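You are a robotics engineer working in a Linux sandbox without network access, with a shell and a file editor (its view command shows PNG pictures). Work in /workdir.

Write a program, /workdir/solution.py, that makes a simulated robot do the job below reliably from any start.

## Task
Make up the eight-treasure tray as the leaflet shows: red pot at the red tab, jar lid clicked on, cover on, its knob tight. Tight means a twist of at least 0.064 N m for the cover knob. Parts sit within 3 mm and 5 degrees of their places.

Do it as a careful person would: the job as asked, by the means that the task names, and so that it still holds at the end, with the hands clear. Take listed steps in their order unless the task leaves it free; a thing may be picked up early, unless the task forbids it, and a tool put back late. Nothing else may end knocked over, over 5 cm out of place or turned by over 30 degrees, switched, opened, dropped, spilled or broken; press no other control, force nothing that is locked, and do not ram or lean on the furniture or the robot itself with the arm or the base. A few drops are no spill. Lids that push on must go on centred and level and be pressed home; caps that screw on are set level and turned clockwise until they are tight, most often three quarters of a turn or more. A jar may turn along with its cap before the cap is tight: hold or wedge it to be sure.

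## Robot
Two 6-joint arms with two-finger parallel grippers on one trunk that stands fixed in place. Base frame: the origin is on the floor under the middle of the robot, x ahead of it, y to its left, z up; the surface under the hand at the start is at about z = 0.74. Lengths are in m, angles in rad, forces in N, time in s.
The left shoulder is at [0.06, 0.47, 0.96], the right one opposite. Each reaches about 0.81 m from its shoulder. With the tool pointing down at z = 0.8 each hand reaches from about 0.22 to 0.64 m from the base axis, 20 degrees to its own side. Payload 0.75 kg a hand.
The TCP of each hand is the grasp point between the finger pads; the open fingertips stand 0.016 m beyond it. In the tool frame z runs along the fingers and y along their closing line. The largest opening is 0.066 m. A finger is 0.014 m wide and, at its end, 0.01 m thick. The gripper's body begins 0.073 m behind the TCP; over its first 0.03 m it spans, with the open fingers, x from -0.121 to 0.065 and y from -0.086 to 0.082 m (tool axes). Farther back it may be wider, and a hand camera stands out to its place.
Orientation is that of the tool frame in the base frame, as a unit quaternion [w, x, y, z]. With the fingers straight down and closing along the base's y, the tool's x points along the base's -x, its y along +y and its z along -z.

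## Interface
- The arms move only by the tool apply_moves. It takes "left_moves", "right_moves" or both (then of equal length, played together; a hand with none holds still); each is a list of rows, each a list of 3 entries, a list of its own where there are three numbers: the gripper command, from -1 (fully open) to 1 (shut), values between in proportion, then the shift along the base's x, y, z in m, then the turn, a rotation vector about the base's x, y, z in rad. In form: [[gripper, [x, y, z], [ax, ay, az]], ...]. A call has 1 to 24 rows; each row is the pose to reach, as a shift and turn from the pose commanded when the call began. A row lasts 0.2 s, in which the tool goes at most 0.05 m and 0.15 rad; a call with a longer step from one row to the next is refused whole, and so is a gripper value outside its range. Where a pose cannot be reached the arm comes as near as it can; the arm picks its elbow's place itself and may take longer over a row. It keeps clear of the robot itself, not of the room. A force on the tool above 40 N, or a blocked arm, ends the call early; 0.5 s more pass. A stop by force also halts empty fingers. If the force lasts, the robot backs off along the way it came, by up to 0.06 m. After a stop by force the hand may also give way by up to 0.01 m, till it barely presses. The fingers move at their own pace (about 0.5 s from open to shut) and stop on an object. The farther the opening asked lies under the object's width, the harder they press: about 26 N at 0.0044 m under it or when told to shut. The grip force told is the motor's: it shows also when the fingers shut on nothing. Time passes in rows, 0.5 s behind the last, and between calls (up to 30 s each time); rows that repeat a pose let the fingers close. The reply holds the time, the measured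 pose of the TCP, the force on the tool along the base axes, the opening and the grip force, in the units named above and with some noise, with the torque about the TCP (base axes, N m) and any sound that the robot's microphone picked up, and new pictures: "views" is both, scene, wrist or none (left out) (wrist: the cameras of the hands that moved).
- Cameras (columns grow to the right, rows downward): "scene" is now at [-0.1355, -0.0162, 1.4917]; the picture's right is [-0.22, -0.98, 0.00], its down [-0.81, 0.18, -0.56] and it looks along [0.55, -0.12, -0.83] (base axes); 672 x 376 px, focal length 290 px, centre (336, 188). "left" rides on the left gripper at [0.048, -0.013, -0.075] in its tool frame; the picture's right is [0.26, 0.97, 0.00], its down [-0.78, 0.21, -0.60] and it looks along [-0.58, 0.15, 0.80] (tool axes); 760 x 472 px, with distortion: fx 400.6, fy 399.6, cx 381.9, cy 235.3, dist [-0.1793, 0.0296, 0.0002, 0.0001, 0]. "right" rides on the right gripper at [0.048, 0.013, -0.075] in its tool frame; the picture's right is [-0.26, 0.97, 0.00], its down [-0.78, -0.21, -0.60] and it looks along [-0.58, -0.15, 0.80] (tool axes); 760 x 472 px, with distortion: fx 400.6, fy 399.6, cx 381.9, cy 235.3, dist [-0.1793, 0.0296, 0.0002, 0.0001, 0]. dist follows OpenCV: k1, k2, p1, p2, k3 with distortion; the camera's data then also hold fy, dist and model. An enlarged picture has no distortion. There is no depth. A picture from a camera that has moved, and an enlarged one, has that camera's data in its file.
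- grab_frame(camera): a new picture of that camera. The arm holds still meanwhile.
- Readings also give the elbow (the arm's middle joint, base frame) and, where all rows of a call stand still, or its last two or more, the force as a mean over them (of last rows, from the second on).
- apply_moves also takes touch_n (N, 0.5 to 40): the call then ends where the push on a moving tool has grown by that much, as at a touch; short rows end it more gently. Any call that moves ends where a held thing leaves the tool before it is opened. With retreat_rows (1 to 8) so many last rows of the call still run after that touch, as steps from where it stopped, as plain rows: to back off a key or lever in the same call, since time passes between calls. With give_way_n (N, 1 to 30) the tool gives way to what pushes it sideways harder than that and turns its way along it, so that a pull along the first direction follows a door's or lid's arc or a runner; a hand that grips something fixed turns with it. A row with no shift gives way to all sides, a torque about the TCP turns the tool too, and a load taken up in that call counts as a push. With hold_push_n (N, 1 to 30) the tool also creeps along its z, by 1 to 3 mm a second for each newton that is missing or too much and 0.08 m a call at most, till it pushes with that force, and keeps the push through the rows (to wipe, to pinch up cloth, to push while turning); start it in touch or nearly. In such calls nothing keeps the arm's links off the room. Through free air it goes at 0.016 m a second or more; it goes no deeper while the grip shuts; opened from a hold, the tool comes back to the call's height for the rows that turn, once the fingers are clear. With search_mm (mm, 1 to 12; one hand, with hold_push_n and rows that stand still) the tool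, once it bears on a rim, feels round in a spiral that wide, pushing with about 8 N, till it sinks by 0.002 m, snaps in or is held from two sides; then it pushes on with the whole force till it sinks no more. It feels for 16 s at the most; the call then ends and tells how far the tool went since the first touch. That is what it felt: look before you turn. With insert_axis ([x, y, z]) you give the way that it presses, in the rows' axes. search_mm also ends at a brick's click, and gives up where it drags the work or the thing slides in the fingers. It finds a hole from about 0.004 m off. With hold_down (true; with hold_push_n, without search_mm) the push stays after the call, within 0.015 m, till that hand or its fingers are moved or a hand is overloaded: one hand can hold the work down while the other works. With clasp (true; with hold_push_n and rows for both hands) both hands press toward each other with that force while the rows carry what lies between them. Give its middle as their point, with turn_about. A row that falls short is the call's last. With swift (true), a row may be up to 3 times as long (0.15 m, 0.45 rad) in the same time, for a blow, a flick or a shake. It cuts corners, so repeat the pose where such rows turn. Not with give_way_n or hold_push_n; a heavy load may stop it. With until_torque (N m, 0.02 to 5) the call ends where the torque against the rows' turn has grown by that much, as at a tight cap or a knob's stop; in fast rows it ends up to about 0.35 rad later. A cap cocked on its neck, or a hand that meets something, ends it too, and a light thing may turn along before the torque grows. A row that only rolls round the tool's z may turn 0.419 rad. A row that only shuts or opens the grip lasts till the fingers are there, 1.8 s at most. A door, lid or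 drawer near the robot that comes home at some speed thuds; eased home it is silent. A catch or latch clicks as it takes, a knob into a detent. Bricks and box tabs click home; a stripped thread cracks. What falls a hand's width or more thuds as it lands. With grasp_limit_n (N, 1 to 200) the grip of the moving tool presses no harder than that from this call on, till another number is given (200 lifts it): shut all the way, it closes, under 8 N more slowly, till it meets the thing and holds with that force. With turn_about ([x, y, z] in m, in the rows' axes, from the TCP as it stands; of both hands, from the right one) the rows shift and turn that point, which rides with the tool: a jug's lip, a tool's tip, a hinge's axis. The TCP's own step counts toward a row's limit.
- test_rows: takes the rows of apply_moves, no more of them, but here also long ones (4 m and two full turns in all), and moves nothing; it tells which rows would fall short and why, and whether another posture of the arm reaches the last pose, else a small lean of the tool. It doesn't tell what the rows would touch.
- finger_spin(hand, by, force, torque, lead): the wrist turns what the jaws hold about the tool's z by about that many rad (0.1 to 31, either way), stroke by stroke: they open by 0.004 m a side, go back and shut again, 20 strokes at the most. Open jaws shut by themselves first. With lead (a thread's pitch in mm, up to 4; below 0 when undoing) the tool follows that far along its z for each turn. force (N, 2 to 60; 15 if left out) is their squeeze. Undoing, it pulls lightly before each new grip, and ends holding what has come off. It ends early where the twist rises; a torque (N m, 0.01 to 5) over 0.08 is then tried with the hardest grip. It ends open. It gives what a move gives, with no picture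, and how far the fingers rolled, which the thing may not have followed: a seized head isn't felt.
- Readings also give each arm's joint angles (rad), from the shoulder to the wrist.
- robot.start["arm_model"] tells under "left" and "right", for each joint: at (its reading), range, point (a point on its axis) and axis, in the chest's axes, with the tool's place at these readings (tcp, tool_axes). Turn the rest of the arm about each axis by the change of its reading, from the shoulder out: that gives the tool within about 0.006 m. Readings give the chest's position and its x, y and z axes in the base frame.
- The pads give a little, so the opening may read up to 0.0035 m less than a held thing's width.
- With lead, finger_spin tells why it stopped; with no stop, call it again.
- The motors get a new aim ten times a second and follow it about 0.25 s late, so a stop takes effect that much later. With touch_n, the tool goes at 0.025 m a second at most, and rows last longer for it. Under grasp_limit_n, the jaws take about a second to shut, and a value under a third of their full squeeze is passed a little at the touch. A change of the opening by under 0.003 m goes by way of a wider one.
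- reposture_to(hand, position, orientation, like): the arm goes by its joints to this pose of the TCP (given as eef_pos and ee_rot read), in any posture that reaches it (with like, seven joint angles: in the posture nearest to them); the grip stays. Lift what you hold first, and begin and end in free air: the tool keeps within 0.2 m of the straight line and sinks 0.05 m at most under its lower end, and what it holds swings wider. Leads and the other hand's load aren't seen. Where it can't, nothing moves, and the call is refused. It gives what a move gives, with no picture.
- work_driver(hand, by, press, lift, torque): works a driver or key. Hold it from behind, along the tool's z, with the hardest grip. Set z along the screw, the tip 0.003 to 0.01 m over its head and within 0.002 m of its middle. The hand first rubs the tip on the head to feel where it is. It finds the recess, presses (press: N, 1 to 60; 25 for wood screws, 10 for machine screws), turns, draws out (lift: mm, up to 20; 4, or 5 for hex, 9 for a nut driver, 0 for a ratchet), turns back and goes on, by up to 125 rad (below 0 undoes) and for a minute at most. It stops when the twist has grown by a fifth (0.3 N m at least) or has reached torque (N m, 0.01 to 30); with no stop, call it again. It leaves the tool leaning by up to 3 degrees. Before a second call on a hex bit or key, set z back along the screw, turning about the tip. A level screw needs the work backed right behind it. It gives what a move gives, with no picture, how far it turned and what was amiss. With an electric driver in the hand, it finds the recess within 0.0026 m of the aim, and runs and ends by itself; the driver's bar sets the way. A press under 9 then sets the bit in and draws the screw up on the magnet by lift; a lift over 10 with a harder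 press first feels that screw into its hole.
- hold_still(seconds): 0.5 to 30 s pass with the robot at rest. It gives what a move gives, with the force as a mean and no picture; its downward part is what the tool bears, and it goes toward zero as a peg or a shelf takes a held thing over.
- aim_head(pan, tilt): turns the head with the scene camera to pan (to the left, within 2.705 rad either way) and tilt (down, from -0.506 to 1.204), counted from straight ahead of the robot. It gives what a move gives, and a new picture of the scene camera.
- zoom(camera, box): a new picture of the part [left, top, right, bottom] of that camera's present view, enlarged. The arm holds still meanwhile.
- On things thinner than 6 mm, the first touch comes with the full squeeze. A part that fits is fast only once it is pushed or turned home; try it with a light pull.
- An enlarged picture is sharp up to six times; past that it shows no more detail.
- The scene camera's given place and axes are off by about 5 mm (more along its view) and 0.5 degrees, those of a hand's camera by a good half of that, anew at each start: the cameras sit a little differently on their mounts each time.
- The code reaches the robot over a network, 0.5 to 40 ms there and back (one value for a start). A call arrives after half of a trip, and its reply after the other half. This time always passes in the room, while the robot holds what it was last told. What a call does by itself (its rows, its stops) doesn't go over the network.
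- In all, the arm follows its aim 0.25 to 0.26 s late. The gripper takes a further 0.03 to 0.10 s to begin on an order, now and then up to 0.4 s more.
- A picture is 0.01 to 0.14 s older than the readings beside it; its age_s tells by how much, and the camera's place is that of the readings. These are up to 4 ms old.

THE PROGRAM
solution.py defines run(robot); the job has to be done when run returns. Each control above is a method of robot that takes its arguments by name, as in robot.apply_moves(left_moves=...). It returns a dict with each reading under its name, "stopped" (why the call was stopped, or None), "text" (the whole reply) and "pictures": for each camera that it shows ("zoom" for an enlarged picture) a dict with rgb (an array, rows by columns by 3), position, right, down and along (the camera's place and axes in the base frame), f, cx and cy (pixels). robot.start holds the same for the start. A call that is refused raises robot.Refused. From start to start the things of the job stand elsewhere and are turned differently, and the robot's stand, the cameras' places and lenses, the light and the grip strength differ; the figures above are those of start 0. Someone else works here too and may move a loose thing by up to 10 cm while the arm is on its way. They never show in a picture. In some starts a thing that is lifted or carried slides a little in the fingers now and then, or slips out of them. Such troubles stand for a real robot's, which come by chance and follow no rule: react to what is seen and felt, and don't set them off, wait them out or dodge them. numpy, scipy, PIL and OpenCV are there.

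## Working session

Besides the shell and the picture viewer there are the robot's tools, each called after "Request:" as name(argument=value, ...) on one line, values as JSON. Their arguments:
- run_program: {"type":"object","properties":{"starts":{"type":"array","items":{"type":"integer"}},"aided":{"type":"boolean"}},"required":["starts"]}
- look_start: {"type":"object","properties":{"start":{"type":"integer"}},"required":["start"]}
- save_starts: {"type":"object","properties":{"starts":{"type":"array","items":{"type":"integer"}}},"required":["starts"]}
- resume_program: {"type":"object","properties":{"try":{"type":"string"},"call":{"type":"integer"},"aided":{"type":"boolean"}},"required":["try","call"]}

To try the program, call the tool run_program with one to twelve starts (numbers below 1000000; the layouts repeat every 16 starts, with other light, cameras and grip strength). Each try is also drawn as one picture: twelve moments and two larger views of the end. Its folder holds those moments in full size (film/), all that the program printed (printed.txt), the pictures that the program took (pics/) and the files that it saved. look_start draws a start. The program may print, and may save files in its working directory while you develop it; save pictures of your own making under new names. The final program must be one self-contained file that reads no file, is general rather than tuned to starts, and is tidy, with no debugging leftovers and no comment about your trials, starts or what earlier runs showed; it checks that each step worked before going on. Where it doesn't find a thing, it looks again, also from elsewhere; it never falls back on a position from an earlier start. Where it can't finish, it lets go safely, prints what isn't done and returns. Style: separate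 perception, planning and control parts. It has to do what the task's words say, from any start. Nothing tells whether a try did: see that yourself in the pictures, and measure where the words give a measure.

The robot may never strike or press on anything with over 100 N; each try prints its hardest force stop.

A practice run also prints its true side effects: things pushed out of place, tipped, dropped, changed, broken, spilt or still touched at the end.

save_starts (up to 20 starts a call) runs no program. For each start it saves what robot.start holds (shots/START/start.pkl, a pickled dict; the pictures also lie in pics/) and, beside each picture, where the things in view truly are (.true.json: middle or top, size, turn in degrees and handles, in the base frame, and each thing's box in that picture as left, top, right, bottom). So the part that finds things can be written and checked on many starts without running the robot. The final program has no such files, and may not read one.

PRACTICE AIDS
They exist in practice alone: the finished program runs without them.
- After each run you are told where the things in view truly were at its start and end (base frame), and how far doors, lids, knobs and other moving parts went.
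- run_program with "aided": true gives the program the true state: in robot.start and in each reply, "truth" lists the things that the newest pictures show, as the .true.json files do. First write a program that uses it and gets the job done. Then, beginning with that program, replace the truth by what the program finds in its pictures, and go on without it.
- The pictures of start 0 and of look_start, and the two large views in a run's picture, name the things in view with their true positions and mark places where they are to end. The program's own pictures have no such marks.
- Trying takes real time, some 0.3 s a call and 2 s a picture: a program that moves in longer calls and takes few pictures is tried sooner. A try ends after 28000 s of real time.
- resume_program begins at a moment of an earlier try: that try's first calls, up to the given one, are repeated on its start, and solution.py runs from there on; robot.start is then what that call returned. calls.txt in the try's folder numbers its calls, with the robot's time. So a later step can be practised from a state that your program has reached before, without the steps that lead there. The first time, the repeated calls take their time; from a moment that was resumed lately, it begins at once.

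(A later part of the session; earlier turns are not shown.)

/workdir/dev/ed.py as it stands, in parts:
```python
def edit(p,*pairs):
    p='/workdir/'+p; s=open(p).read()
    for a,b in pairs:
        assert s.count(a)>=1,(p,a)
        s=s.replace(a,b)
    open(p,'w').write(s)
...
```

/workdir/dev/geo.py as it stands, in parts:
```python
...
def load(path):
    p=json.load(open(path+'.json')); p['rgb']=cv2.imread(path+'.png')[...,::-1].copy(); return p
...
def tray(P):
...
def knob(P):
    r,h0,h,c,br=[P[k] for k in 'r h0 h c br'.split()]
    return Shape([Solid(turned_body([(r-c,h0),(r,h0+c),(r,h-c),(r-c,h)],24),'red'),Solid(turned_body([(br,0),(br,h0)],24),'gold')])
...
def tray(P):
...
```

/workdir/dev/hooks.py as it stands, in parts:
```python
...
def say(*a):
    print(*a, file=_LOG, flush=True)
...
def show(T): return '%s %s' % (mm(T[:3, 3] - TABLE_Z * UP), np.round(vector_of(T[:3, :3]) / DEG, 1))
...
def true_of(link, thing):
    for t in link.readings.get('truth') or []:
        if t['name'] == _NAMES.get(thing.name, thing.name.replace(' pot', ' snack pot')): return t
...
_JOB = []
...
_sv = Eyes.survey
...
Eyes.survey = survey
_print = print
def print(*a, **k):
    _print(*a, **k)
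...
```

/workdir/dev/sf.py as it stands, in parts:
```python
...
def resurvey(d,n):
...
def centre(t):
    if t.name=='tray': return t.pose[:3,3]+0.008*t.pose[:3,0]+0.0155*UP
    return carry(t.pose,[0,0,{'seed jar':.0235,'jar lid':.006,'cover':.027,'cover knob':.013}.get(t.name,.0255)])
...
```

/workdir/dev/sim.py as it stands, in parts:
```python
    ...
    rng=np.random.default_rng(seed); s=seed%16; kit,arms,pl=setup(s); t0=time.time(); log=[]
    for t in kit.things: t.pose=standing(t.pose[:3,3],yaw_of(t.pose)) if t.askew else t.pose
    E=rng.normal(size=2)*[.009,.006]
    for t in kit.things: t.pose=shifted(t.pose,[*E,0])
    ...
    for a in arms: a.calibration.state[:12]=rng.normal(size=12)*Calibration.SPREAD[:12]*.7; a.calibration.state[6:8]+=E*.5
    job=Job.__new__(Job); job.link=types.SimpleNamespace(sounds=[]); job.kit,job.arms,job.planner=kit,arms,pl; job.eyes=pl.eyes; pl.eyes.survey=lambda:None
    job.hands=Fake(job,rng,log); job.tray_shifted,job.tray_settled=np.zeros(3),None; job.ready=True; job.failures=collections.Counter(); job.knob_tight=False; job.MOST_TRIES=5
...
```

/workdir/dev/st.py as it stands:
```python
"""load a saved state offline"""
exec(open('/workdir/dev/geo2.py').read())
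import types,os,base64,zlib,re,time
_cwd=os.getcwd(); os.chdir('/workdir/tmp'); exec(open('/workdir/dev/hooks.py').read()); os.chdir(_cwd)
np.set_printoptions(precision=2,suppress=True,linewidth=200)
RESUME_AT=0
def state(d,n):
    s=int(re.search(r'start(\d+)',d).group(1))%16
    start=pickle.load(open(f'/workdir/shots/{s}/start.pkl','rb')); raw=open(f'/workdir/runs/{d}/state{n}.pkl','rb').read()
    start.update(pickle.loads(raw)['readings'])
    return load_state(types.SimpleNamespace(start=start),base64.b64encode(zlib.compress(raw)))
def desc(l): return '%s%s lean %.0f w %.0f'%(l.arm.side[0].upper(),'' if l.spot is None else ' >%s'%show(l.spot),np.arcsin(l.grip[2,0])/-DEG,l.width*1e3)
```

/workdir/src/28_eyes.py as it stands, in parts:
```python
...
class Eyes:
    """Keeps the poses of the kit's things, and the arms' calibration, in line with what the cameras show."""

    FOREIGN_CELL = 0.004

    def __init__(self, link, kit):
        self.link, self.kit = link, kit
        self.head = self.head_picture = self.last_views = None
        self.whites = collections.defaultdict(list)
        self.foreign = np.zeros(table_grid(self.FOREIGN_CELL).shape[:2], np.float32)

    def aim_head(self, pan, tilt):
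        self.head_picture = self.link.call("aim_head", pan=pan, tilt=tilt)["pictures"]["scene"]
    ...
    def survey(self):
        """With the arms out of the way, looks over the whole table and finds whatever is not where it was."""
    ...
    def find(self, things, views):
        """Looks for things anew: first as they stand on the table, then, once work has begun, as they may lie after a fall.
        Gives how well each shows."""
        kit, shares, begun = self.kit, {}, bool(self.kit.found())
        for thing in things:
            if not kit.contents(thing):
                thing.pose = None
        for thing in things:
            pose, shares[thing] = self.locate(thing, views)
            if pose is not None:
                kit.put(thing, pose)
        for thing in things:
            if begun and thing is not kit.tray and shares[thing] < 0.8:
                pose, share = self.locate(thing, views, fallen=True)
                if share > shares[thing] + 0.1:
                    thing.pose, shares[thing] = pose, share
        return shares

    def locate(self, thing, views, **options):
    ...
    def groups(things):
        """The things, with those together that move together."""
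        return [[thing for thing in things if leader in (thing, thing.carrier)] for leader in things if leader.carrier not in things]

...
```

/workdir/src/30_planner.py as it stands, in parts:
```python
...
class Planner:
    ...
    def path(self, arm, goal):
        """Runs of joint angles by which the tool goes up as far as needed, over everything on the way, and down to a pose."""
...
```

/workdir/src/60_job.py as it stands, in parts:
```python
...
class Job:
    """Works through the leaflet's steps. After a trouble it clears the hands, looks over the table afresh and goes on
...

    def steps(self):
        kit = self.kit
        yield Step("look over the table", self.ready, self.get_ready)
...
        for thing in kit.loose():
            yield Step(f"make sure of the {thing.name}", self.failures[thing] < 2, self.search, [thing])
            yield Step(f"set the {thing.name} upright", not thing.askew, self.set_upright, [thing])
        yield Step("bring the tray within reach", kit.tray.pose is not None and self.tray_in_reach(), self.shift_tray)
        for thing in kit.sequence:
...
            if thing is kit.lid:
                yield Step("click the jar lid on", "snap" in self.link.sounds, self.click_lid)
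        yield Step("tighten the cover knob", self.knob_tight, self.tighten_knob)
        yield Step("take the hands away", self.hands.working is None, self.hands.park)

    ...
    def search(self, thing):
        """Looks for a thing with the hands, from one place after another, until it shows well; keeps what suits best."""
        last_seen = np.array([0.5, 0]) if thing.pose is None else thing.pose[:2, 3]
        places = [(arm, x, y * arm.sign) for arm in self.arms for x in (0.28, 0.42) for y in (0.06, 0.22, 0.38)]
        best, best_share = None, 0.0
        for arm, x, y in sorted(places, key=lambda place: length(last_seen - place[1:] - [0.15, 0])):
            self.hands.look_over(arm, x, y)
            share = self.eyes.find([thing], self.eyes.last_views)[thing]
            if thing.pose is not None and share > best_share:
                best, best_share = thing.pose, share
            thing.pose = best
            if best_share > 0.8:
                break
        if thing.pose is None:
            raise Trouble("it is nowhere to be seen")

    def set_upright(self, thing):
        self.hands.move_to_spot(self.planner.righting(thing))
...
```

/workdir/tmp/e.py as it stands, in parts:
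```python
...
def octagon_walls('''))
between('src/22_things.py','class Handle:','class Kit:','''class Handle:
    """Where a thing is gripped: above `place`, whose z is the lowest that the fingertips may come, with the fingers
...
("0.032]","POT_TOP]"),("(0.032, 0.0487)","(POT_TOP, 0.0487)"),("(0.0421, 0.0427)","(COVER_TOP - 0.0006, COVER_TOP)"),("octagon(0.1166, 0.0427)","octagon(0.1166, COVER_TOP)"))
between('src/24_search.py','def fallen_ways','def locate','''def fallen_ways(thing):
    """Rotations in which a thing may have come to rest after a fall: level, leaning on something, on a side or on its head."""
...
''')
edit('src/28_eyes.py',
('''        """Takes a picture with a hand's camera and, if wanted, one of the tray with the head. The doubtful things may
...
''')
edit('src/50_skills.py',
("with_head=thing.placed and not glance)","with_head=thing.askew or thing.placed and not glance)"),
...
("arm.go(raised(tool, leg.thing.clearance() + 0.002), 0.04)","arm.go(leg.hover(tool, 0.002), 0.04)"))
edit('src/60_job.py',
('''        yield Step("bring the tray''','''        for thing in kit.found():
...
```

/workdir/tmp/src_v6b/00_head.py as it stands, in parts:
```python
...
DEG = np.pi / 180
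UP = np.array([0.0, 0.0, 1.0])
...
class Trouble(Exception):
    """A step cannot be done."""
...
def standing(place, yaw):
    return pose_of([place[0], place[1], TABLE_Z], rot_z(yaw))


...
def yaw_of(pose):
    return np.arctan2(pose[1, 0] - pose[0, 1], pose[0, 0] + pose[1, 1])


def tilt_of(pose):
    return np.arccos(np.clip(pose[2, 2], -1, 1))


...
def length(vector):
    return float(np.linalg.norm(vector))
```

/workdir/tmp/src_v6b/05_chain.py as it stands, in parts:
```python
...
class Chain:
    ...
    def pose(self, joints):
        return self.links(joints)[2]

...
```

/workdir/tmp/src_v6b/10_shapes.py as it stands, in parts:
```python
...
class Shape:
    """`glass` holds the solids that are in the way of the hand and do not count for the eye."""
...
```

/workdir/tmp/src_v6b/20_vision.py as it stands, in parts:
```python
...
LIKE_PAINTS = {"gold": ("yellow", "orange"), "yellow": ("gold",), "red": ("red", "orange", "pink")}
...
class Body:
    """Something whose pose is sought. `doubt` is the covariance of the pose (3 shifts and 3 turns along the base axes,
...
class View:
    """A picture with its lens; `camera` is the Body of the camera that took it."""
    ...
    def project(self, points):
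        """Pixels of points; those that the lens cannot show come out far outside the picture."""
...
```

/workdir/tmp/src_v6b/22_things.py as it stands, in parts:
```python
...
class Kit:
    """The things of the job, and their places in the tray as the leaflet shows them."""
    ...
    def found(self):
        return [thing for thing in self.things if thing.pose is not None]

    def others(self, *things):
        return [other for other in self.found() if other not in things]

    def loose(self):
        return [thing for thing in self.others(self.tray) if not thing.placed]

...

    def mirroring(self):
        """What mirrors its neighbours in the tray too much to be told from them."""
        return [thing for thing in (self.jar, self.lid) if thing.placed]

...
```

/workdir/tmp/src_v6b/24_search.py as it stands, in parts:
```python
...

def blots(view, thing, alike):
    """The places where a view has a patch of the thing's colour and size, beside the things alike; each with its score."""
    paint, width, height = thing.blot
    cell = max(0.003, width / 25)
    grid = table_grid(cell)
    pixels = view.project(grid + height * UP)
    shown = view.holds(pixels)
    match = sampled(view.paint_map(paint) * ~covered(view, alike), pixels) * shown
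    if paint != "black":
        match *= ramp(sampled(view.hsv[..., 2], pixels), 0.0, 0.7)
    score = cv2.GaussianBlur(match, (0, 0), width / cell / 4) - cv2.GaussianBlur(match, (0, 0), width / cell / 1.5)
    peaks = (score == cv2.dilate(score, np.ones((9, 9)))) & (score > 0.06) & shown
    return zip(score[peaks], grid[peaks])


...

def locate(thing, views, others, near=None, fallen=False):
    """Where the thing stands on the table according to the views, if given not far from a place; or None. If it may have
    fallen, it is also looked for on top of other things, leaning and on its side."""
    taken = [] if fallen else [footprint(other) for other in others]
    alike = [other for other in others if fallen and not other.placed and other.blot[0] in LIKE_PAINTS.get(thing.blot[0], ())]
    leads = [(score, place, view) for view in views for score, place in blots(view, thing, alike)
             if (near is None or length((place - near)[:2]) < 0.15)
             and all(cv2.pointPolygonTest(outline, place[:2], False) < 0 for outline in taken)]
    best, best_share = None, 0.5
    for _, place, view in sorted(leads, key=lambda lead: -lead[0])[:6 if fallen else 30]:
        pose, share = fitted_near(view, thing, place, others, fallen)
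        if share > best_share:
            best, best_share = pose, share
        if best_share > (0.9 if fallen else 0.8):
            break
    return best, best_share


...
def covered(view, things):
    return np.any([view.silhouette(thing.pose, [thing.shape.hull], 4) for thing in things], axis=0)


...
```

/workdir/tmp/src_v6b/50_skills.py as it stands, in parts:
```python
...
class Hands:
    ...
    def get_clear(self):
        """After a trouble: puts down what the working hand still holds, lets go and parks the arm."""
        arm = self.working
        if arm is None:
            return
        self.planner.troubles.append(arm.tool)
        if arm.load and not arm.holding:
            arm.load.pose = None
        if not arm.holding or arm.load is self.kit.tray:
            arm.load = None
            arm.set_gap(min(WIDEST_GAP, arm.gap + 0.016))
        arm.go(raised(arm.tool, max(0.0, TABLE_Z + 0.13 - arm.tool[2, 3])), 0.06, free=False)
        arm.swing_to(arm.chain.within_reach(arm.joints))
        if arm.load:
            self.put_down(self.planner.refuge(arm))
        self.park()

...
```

View /workdir/tmp/a.png

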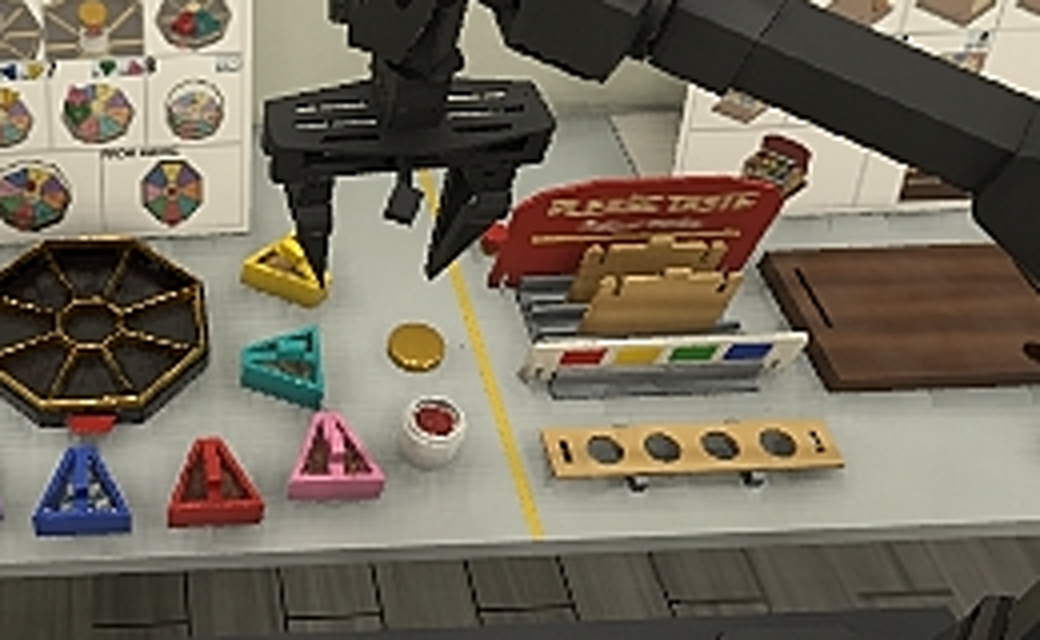

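```bash
cd /workdir; export OMP_NUM_THREADS=1 OPENBLAS_NUM_THREADS=1; python3 - <<'E'
import sys; sys.path.insert(0,'dev'); from ed import *
edit('src/28_eyes.py',
('''first as they stand on the table, then, once work has begun, as they may lie after a fall.
        Gives how well each shows."""
        kit, shares, begun = self.kit, {}, bool(self.kit.found())
''','''first as they stand on the table, then, if they were seen before, as they may lie after
        a fall. Gives how well each shows."""
        kit, shares = self.kit, {}
        self.seen.update(kit.loose())
'''),
("if begun and thing is not kit.tray and shares[thing] < 0.8:","if thing in self.seen and shares[thing] < 0.8:"),
("pose, share = self.locate(thing, views, fallen=True)","pose, share = self.locate(thing, views, fallen=True, decoys=kit.decoys(thing))"),
("        self.whites = collections.defaultdict(list)\n","        self.whites, self.seen = collections.defaultdict(list), set()\n"))
edit('src/24_search.py',
('''def blots(view, thing, alike):
    """The places where a view has a patch of the thing's colour and size, beside the things alike; each with its score."""''','''def blots(view, thing, decoys):
    """The places where a view has a patch of the thing's colour and size, other than the decoys; each with its score."""'''),
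("~covered(view, alike)","~covered(view, decoys)"),
("def locate(thing, views, others, near=None, fallen=False):","def locate(thing, views, others, near=None, fallen=False, decoys=()):"),
('''    alike = [other for other in others if fallen and not other.placed and other.blot[0] in LIKE_PAINTS.get(thing.blot[0], ())]
''',''),
("blots(view, thing, alike)","blots(view, thing, decoys)"))
edit('src/22_things.py',
('''    def mirroring(self):''','''    def decoys(self, thing):
        """What is known to be there and has a colour like the thing's."""
        tab = [] if self.tray.pose is None else [Body(self.tray.pose, Shape(self.tray.shape.glass))]
        return tab + [other for other in self.loose() if other is not thing and other.blot[0] in LIKE_PAINTS.get(thing.blot[0], ())]

    def mirroring(self):'''))
edit('src/50_skills.py',('''        if arm.load and not arm.holding:
            arm.load.pose = None
''','''        if arm.load and not arm.holding:
            arm.load.pose = None
'''))
E
grep -n "LIKE_PAINTS" src/*.py; sed -n 1,113p src/10_shapes.py | grep -n "class Shape" -A22; python3 dev/sf.py 027_start65:785
```

```text
src/20_vision.py:12:LIKE_PAINTS = {"gold": ("yellow", "orange"), "yellow": ("gold",), "red": ("red", "orange", "pink")}
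src/22_things.py:116:        return tab + [other for other in self.loose() if other is not thing and other.blot[0] in LIKE_PAINTS.get(thing.blot[0], ())]
75:class Shape:
76-    """`glass` holds the solids that are in the way of the hand and do not count for the eye."""
77-
78-    def __init__(self, solids, borders=(), glass=()):
79-        self.solids, self.borders, self.glass = list(solids), list(borders), list(glass)
80-        self.hull = Solid(np.vstack([solid.corners for solid in self.solids]))
81-
82-
83-def ring(radius, z, count=40):
84-    angles = np.arange(count) * 2 * np.pi / count
85-    return np.stack([radius * np.cos(angles), radius * np.sin(angles), np.full(count, z)], axis=1)
86-
87-
88-def octagon(apothem, z):
89-    return ring(apothem / np.cos(np.pi / 8), z, 8) @ rot_z(np.pi / 8).T
90-
91-
92-def turned_body(profile, count=40):
93-    return np.vstack([ring(radius, z, count) for radius, z in profile])
94-
95-
96-def box(xs, ys, zs):
97-    return np.array(list(itertools.product(xs, ys, zs)), float)
027_start65:785 cover knob err [ 64.  177.6  -0.5] tilt 0 true ([0.613, -0.145, 0.753], 0) 4s
```

```bash
cd /workdir; export OMP_NUM_THREADS=1 OPENBLAS_NUM_THREADS=1; cat dev/sv.py; cat > dev/a3.py <<'E'
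exec(open('/workdir/dev/sf.py').read().split("if __name__")[0])
j=resurvey('027_start65','785'); kit=j.kit; _print(show(kit.knob.pose))
views=[View(z,j.eyes.head) for z in j.zooms]
_print(locate(kit.knob,views,kit.others(kit.knob))[1])
ims=[]
for v in views[2:]:
    im=np.clip(v.image*190,0,255).astype(np.uint8)[...,::-1].copy()
    for p,c in ((kit.knob.pose[:3,3]+.02*UP,(255,0,255)),([0.613,-0.145,0.76],(0,255,0))): cv2.circle(im,tuple(v.project(np.array(p)).astype(int)),22,c,1)
    ims.append(im)
h=max(i.shape[0] for i in ims)
cv2.imwrite('tmp/a.png',np.hstack([np.pad(i,((0,h-i.shape[0]),(0,0),(0,0))) for i in ims]))
E
python3 dev/a3.py
```

```text
"""show the zooms of a saved survey round a place: sv.py run n x y"""
exec(open('/workdir/dev/geo2.py').read())
def survey_crop(d,n,x,y,r=0.13):
    st=pickle.load(open(f'runs/{d}/survey{n}.pkl','rb')); best=None
    for z in st['zooms'][:4]:
        v=View(dict(z,rgb=cv2.imdecode(z['rgb'],1)),Body(st['head'][0])); u=v.project([x,y,0.76]); m=min(*u,*(v.size-u))
        if best is None or m>best[0]: best=(m,v)
    return crop(best[1],box((x-r,x+r),(y-r,y+r),(0.76,)),0)
if __name__=='__main__':
    a=sys.argv[1:]; tile([survey_crop(a[k],a[k+1],float(a[k+2]),float(a[k+3])) for k in range(0,len(a),4)],'tmp/a.png',2,640,480)
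[684.6  32.    0. ] [-0.  -0.  -0.4]
0.5193114482911697
```

View /workdir/tmp/a.png

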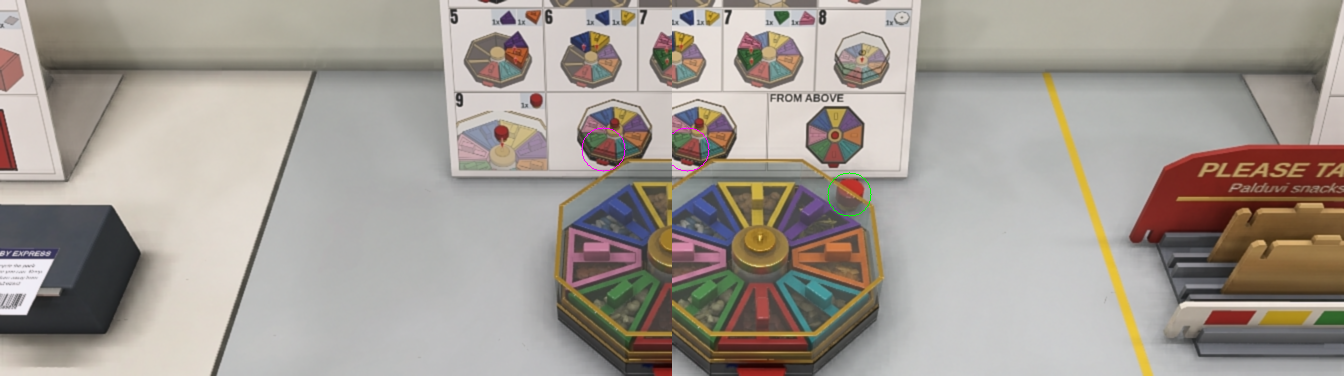

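```bash
cd /workdir; export OMP_NUM_THREADS=1 OPENBLAS_NUM_THREADS=1; grep -c ^ok tmp/sim?.txt; grep -h FAIL tmp/sim?.txt | cut -c1-100; ls runs/027*/survey*.pkl | wc -l; cat > dev/a4.py <<'E'
exec(open('/workdir/dev/sf.py').read().split("if __name__")[0])
_find=Eyes.find
def find(self,things,views):
    s=_find(self,things,views); out.extend((t,v) for t,v in s.items()); return s
Eyes.find=find
for f in sorted(glob.glob('runs/027*/survey*.pkl'))[int(sys.argv[1])::2]:
    d,n=re.match(r'runs/(.*)/survey(\d+)',f).groups(); out=[]
    if d.endswith('68') and int(n)>20: continue
    if int(n)<12:
        st=pickle.load(open(f,'rb')); kit=Kit(); zooms=[dict(z,rgb=cv2.imdecode(z['rgb'],1)) for z in st['zooms']]; it=iter(zooms)
        eyes=Eyes(types.SimpleNamespace(call=lambda *a,**k:{'pictures':{'zoom':next(it)}}),kit); eyes.head=Body(st['head'][0],doubt=st['head'][1]); eyes.head_picture=st['head'][2]|dict(rgb=np.full(st['head'][2]['rgb'],128,np.uint8)); _sv(eyes)
        _print(d,n,' '.join('%s:%.2f'%(t.name[:3],v) for t,v in out),flush=True); continue
    _u=Eyes.__init__
    def ei(self,l,k): _u(self,l,k); self.seen.update(k.sequence)
    Eyes.__init__=ei; j=resurvey(d,n); Eyes.__init__=_u
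    E=np.median([centre(t)-tr['centre'] for t in j.kit.found() if (tr:=true_of(j.link,t))],axis=0)
    for t,v in out:
        tr=true_of(j.link,t); _print(d,n,t.name,'%.2f'%v,t.pose is not None and ('err %.0f tilt %.0f'%(length(centre(t)-E-tr['centre'])*1e3 if tr else -1,tilt_of(t.pose)/DEG)),tr and tr['tilt'],flush=True)
E
(timeout 560 python3 dev/a4.py 0 > tmp/o0.txt 2>&1 &); timeout 560 python3 dev/a4.py 1 > tmp/o1.txt 2>&1; sleep 5; sort -k1,1 -k2,2n tmp/o0.txt tmp/o1.txt
```

```text
tmp/sim0.txt:45
tmp/sim1.txt:45
FAIL 7 L7 [0. 2.] legs 0 [Could not set the cover knob upright: no way found to pick up the cover kn
FAIL 23 L7 [5. 1.] legs 0 [Could not set the cover knob upright: no way found to pick up the cover k
FAIL 39 L7 [0. 2.] legs 0 [Could not set the cover knob upright: no way found to pick up the cover k
FAIL 55 L7 [  8. -18.] legs 0 [Could not set the cover knob upright: no way found to pick up the cov
FAIL 71 L7 [0. 3.] legs 0 [Could not set the cover knob upright: no way found to pick up the cover k
FAIL 87 L7 [ 4. -1.] legs 0 [Could not set the cover knob upright: no way found to pick up the cover
103
027_start65 9 tra:0.80 red:1.00 tea:1.00 ora:1.00 pur:1.00 yel:0.94 blu:0.99 pin:1.00 gre:0.98 cov:0.93 see:0.84 jar:1.00 cov:0.98
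027_start65 125 red pot 0.95 err 0 tilt 0 0
027_start65 173 teal pot 0.97 err 1 tilt 0 0
027_start65 224 orange pot 1.00 err 1 tilt 0 0
027_start65 341 purple pot 0.98 err 5 tilt 19 19
027_start65 423 yellow pot 0.98 err 0 tilt 0 0
027_start65 481 blue pot 0.99 err 1 tilt 0 0
027_start65 540 pink pot 1.00 err 1 tilt 0 0
027_start65 595 green pot 0.91 err 2 tilt 31 31
027_start65 681 green pot 0.99 err 1 tilt 0 0
027_start65 732 cover 0.91 err 1 tilt 0 0
027_start65 785 cover knob 0.51 err 189 tilt 0 0
027_start68 9 tra:0.86 red:0.92 tea:1.00 ora:1.00 pur:1.00 yel:0.99 blu:0.98 pin:1.00 gre:0.98 cov:0.99 see:0.82 jar:0.85 cov:0.96
027_start86 9 tra:0.80 red:1.00 tea:1.00 ora:0.94 pur:1.00 yel:0.99 blu:0.99 pin:1.00 gre:0.99 cov:0.96 see:0.80 jar:1.00 cov:0.95
027_start86 128 red pot 0.96 err 1 tilt 0 0
027_start86 182 teal pot 1.00 err 1 tilt 0 0
027_start86 232 orange pot 0.94 err 1 tilt 0 0
027_start86 257 orange pot 1.00 err 1 tilt 0 0
027_start86 313 purple pot 0.98 err 1 tilt 2 2
027_start86 394 yellow pot 1.00 err 1 tilt 0 0
027_start86 476 blue pot 0.79 err 2 tilt 90 90
027_start86 632 pink pot 0.98 err 2 tilt 45 45
027_start86 712 green pot 0.99 err 1 tilt 0 0
027_start86 732 green pot 1.00 err 1 tilt 0 0
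027_start86 784 cover 0.95 err 1 tilt 11 11
027_start86 865 cover knob 0.97 err 2 tilt 0 0
027_start88 9 tra:0.82 red:1.00 tea:1.00 ora:1.00 pur:1.00 yel:1.00 blu:0.91 pin:1.00 gre:0.99 cov:0.95 see:0.83 jar:1.00 cov:0.96
027_start88 105 red pot 1.00 err 0 tilt 0 0
027_start88 155 teal pot 0.99 err 1 tilt 14 15
027_start88 236 orange pot 0.80 err 4 tilt 90 90
027_start88 394 purple pot 1.00 err 1 tilt 0 0
027_start88 450 yellow pot 1.00 err 2 tilt 0 0
027_start88 537 blue pot 0.96 err 1 tilt 1 0
027_start88 622 pink pot 0.99 err 1 tilt 0 0
027_start88 705 green pot 1.00 err 1 tilt 0 0
027_start88 757 cover 0.87 err 2 tilt 16 16
027_start91 9 tra:0.90 red:1.00 tea:0.99 ora:0.99 pur:1.00 yel:0.96 blu:0.98 pin:1.00 gre:0.99 cov:0.93 see:0.82 jar:1.00 cov:0.96
027_start91 112 red pot 1.00 err 1 tilt 0 0
027_start91 164 teal pot 1.00 err 1 tilt 0 0
027_start91 214 orange pot 1.00 err 2 tilt 0 0
027_start91 293 purple pot 1.00 err 4 tilt 20 21
027_start91 381 yellow pot 0.99 err 1 tilt 0 0
027_start91 432 blue pot 0.95 err 1 tilt 13 13
027_start91 546 pink pot 1.00 err 0 tilt 0 0
027_start91 599 green pot 0.93 err 19 tilt 90 90
027_start91 697 cover 0.66 err 1 tilt 15 15
027_start92 114 red pot 0.64 err 863 tilt 165 138
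```

```bash
cd /workdir; export OMP_NUM_THREADS=1 OPENBLAS_NUM_THREADS=1; python3 - <<'E'
import sys; sys.path.insert(0,'dev'); from ed import *
edit('src/28_eyes.py',
("        self.whites, self.seen = collections.defaultdict(list), set()\n","        self.whites, self.seen, self.unsure = collections.defaultdict(list), set(), set()\n"),
('''        return shares
''','''        self.unsure = self.unsure - set(things) | {thing for thing in things if shares[thing] < 0.7}
        return shares
'''),
('''    """Keeps the poses of the kit's things, and the arms' calibration, in line with what the cameras show."""''',
'''    """Keeps the poses of the kit's things, and the arms' calibration, in line with what the cameras show.

    `seen` holds the things that have been found at some time, and `unsure` those that showed poorly when last found.
    """'''))
edit('src/60_job.py',
('''self.failures[thing] < 2, self.search, [thing])''','''self.trusts(thing), self.search, [thing])'''),
('''    def steps(self):
''','''    def trusts(self, thing):
        """Whether a thing is taken to be where it seems: it showed well, and not too much has failed with it."""
        return thing not in self.eyes.unsure and self.failures[thing] < 2

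    def steps(self):
'''),
('''        if thing.pose is None:
            raise Trouble("it is nowhere to be seen")
''','''        if thing.pose is None:
            raise Trouble("it is nowhere to be seen")
        self.eyes.unsure.discard(thing)
'''))
edit('dev/sim.py',("pl.eyes.survey=lambda:None","pl.eyes.survey=lambda:None; pl.eyes.unsure=set()"),("    for t in kit.things: t.pose=standing(t.pose[:3,3],yaw_of(t.pose)) if t.askew else t.pose\n","    if s==7: kit.knob.pose=standing([.666,-.411],0)\n"))
open('dev/xs.py','w').write('''

# ---- hide the knob from the first survey (development only) ----
_gr = Job.get_ready
def get_ready(self):
    _gr(self); self.kit.knob.pose = None; self.eyes.seen.discard(self.kit.knob)
Job.get_ready = get_ready
_loc = Eyes.locate
def locate_(self, thing, views, **o):
    if thing is self.kit.knob and thing not in self.seen and len(views) == 4 and _JOB[-1].ready: return None, 0.5
    return _loc(self, thing, views, **o)
Eyes.locate = locate_
''')
edit('dev/hooks.py',("_print = print\n","""_fd = Eyes.find
def find(self, things, views):
    t0 = time.process_time(); s = _fd(self, things, views)
    if things: say('  find', len(views), ['%s %.2f %s' % (t.name, v, t.pose is not None and show(t.pose)) for t, v in s.items() if len(s) < 5 or v < 0.8], '%.1fs' % (time.process_time() - t0))
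    return s
Eyes.find = find
_print = print
"""))
E
sed -i "s/^SPARED = .*/SPARED = {'seed jar', 'tray', 'jar lid'} | {c + ' pot' for c in POT_ORDER}/" dev/xd.py
for s in 7 23 39 55; do python3 dev/sim.py $s $((s+1)); done | cut -c1-400; dev/mk.sh dev/hooks.py dev/xd.py dev/xs.py; cat src/60_job.py | sed -n 1,75p; df -h /workdir | tail -1; du -sh runs
```

```text
ok 7 L7 [0. 2.] legs 15 cov:L>0.51,0.34:-0/4 drag [-0.02  0.04] see:R40/56 jar:R40/57 red:L15/24 tea:R20/12 ora:L45/24 pur:L40/12 yel:R>0.45,-0.11:20/12 yel:L40/12 blu:L20/24 pin:R>0.37,-0.03:-0/24 pin:L5/24 gre:L-0/24 cov:L15/4 cov:R50/29 screw L25/29 75 6s
ok 23 L7 [5. 1.] legs 15 cov:L>0.57,0.31:-0/4 drag [-0.02  0.04] see:R40/56 jar:R40/57 red:L20/24 tea:R20/12 ora:L50/24 pur:L40/12 yel:R>0.42,-0.08:20/12 yel:L40/12 blu:L15/24 pin:R>0.37,-0.04:-0/24 pin:L10/24 gre:L-0/24 cov:L15/4 cov:R50/29 screw L25/29 75 6s
ok 39 L7 [0. 2.] legs 15 cov:L>0.51,0.34:-0/4 drag [-0.02  0.04] see:R45/56 jar:R45/57 red:L20/24 tea:R20/12 ora:L50/24 pur:L40/12 yel:R>0.39,-0.08:20/12 yel:L45/12 blu:L20/24 pin:R>0.37,-0.03:-0/24 pin:L10/24 gre:L-0/24 cov:L20/4 cov:R50/29 screw L25/29 75 6s
ok 55 L7 [  8. -18.] legs 17 cov:L>0.54,0.31:-0/4 drag [-0.02  0.04] see:R40/56 jar:R45/57 red:L20/24 tea:R20/12 ora:L>0.37,-0.09:-20/12 ora:R35/24 pur:L40/12 yel:R>0.39,-0.11:20/12 yel:L45/12 blu:R>0.40,-0.09:5/24 blu:L25/24 pin:R>0.37,-0.03:-0/24 pin:L10/24 gre:L-0/24 cov:L20/4 cov:R50/29 screw L30/29 75 6s
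built


# ======================================================================================================
# The job
# ======================================================================================================

Step = collections.namedtuple("Step", "words done action things", defaults=[()])


class Job:
    """Works through the leaflet's steps. After a trouble it clears the hands, looks over the table afresh and goes on
    with the first step that is not done."""

    MOST_TRIES = 10

    def __init__(self, robot):
        self.link, self.kit = Link(robot), Kit()
        self.arms = [Arm(self.link, side) for side in ("left", "right")]
        self.eyes = Eyes(self.link, self.kit)
        self.planner = Planner(self.kit, self.arms, self.eyes)
        self.hands = Hands(self.kit, self.arms, self.eyes, self.planner)
        self.tray_shifted, self.tray_settled = np.zeros(3), None
        self.ready = self.knob_tight = False
        self.failures = collections.Counter()  # by thing, since the last step that worked

    def tray_in_reach(self):
        """Whether the tray still stands where it was found to be within reach, or has no wall left to be shifted by."""
        if all(pot.placed for pot in self.kit.pots):
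            return True
        return self.tray_settled is not None and length(self.kit.tray.pose[:3, 3] - self.tray_settled) < 0.02

    def trusts(self, thing):
        """Whether a thing is taken to be where it seems: it showed well, and not too much has failed with it."""
        return thing not in self.eyes.unsure and self.failures[thing] < 2

    def steps(self):
        kit = self.kit
        yield Step("look over the table", self.ready, self.get_ready)
        yield Step("find the tray", kit.tray.pose is not None, self.search, [kit.tray])
        for thing in kit.loose():
            yield Step(f"make sure of the {thing.name}", self.trusts(thing), self.search, [thing])
            yield Step(f"set the {thing.name} upright", not thing.askew, self.set_upright, [thing])
        yield Step("bring the tray within reach", kit.tray.pose is not None and self.tray_in_reach(), self.shift_tray)
        for thing in kit.sequence:
            yield Step(f"find the {thing.name}", thing.pose is not None, self.search, [thing])
            yield Step(f"put the {thing.name} in its place", thing.placed, self.bring, [thing])
            if thing is kit.lid:
                yield Step("click the jar lid on", "snap" in self.link.sounds, self.click_lid)
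        yield Step("tighten the cover knob", self.knob_tight, self.tighten_knob)
        yield Step("take the hands away", self.hands.working is None, self.hands.park)

    def steps_left(self):
        return [step for step in self.steps() if not step.done]

    def work(self):
        tries = collections.Counter()
        while self.steps_left():
            step = self.steps_left()[0]
            tries[step.words] += 1
            if tries[step.words] > self.MOST_TRIES:
                break
            try:
                step.action(*step.things)
                self.failures.clear()
            except Changed as news:
                print(f"Planning anew: {news}.")
                if any(arm.load for arm in self.arms):
                    self.recover()
            except Trouble as trouble:
                print(f"Could not {step.words}: {trouble}.")
                self.failures.update(step.things)
                self.recover()

    def recover(self):
        for attempt in range(6):
/dev/vda        252G  5.9G   76G   8% /
4.4G	runs
```

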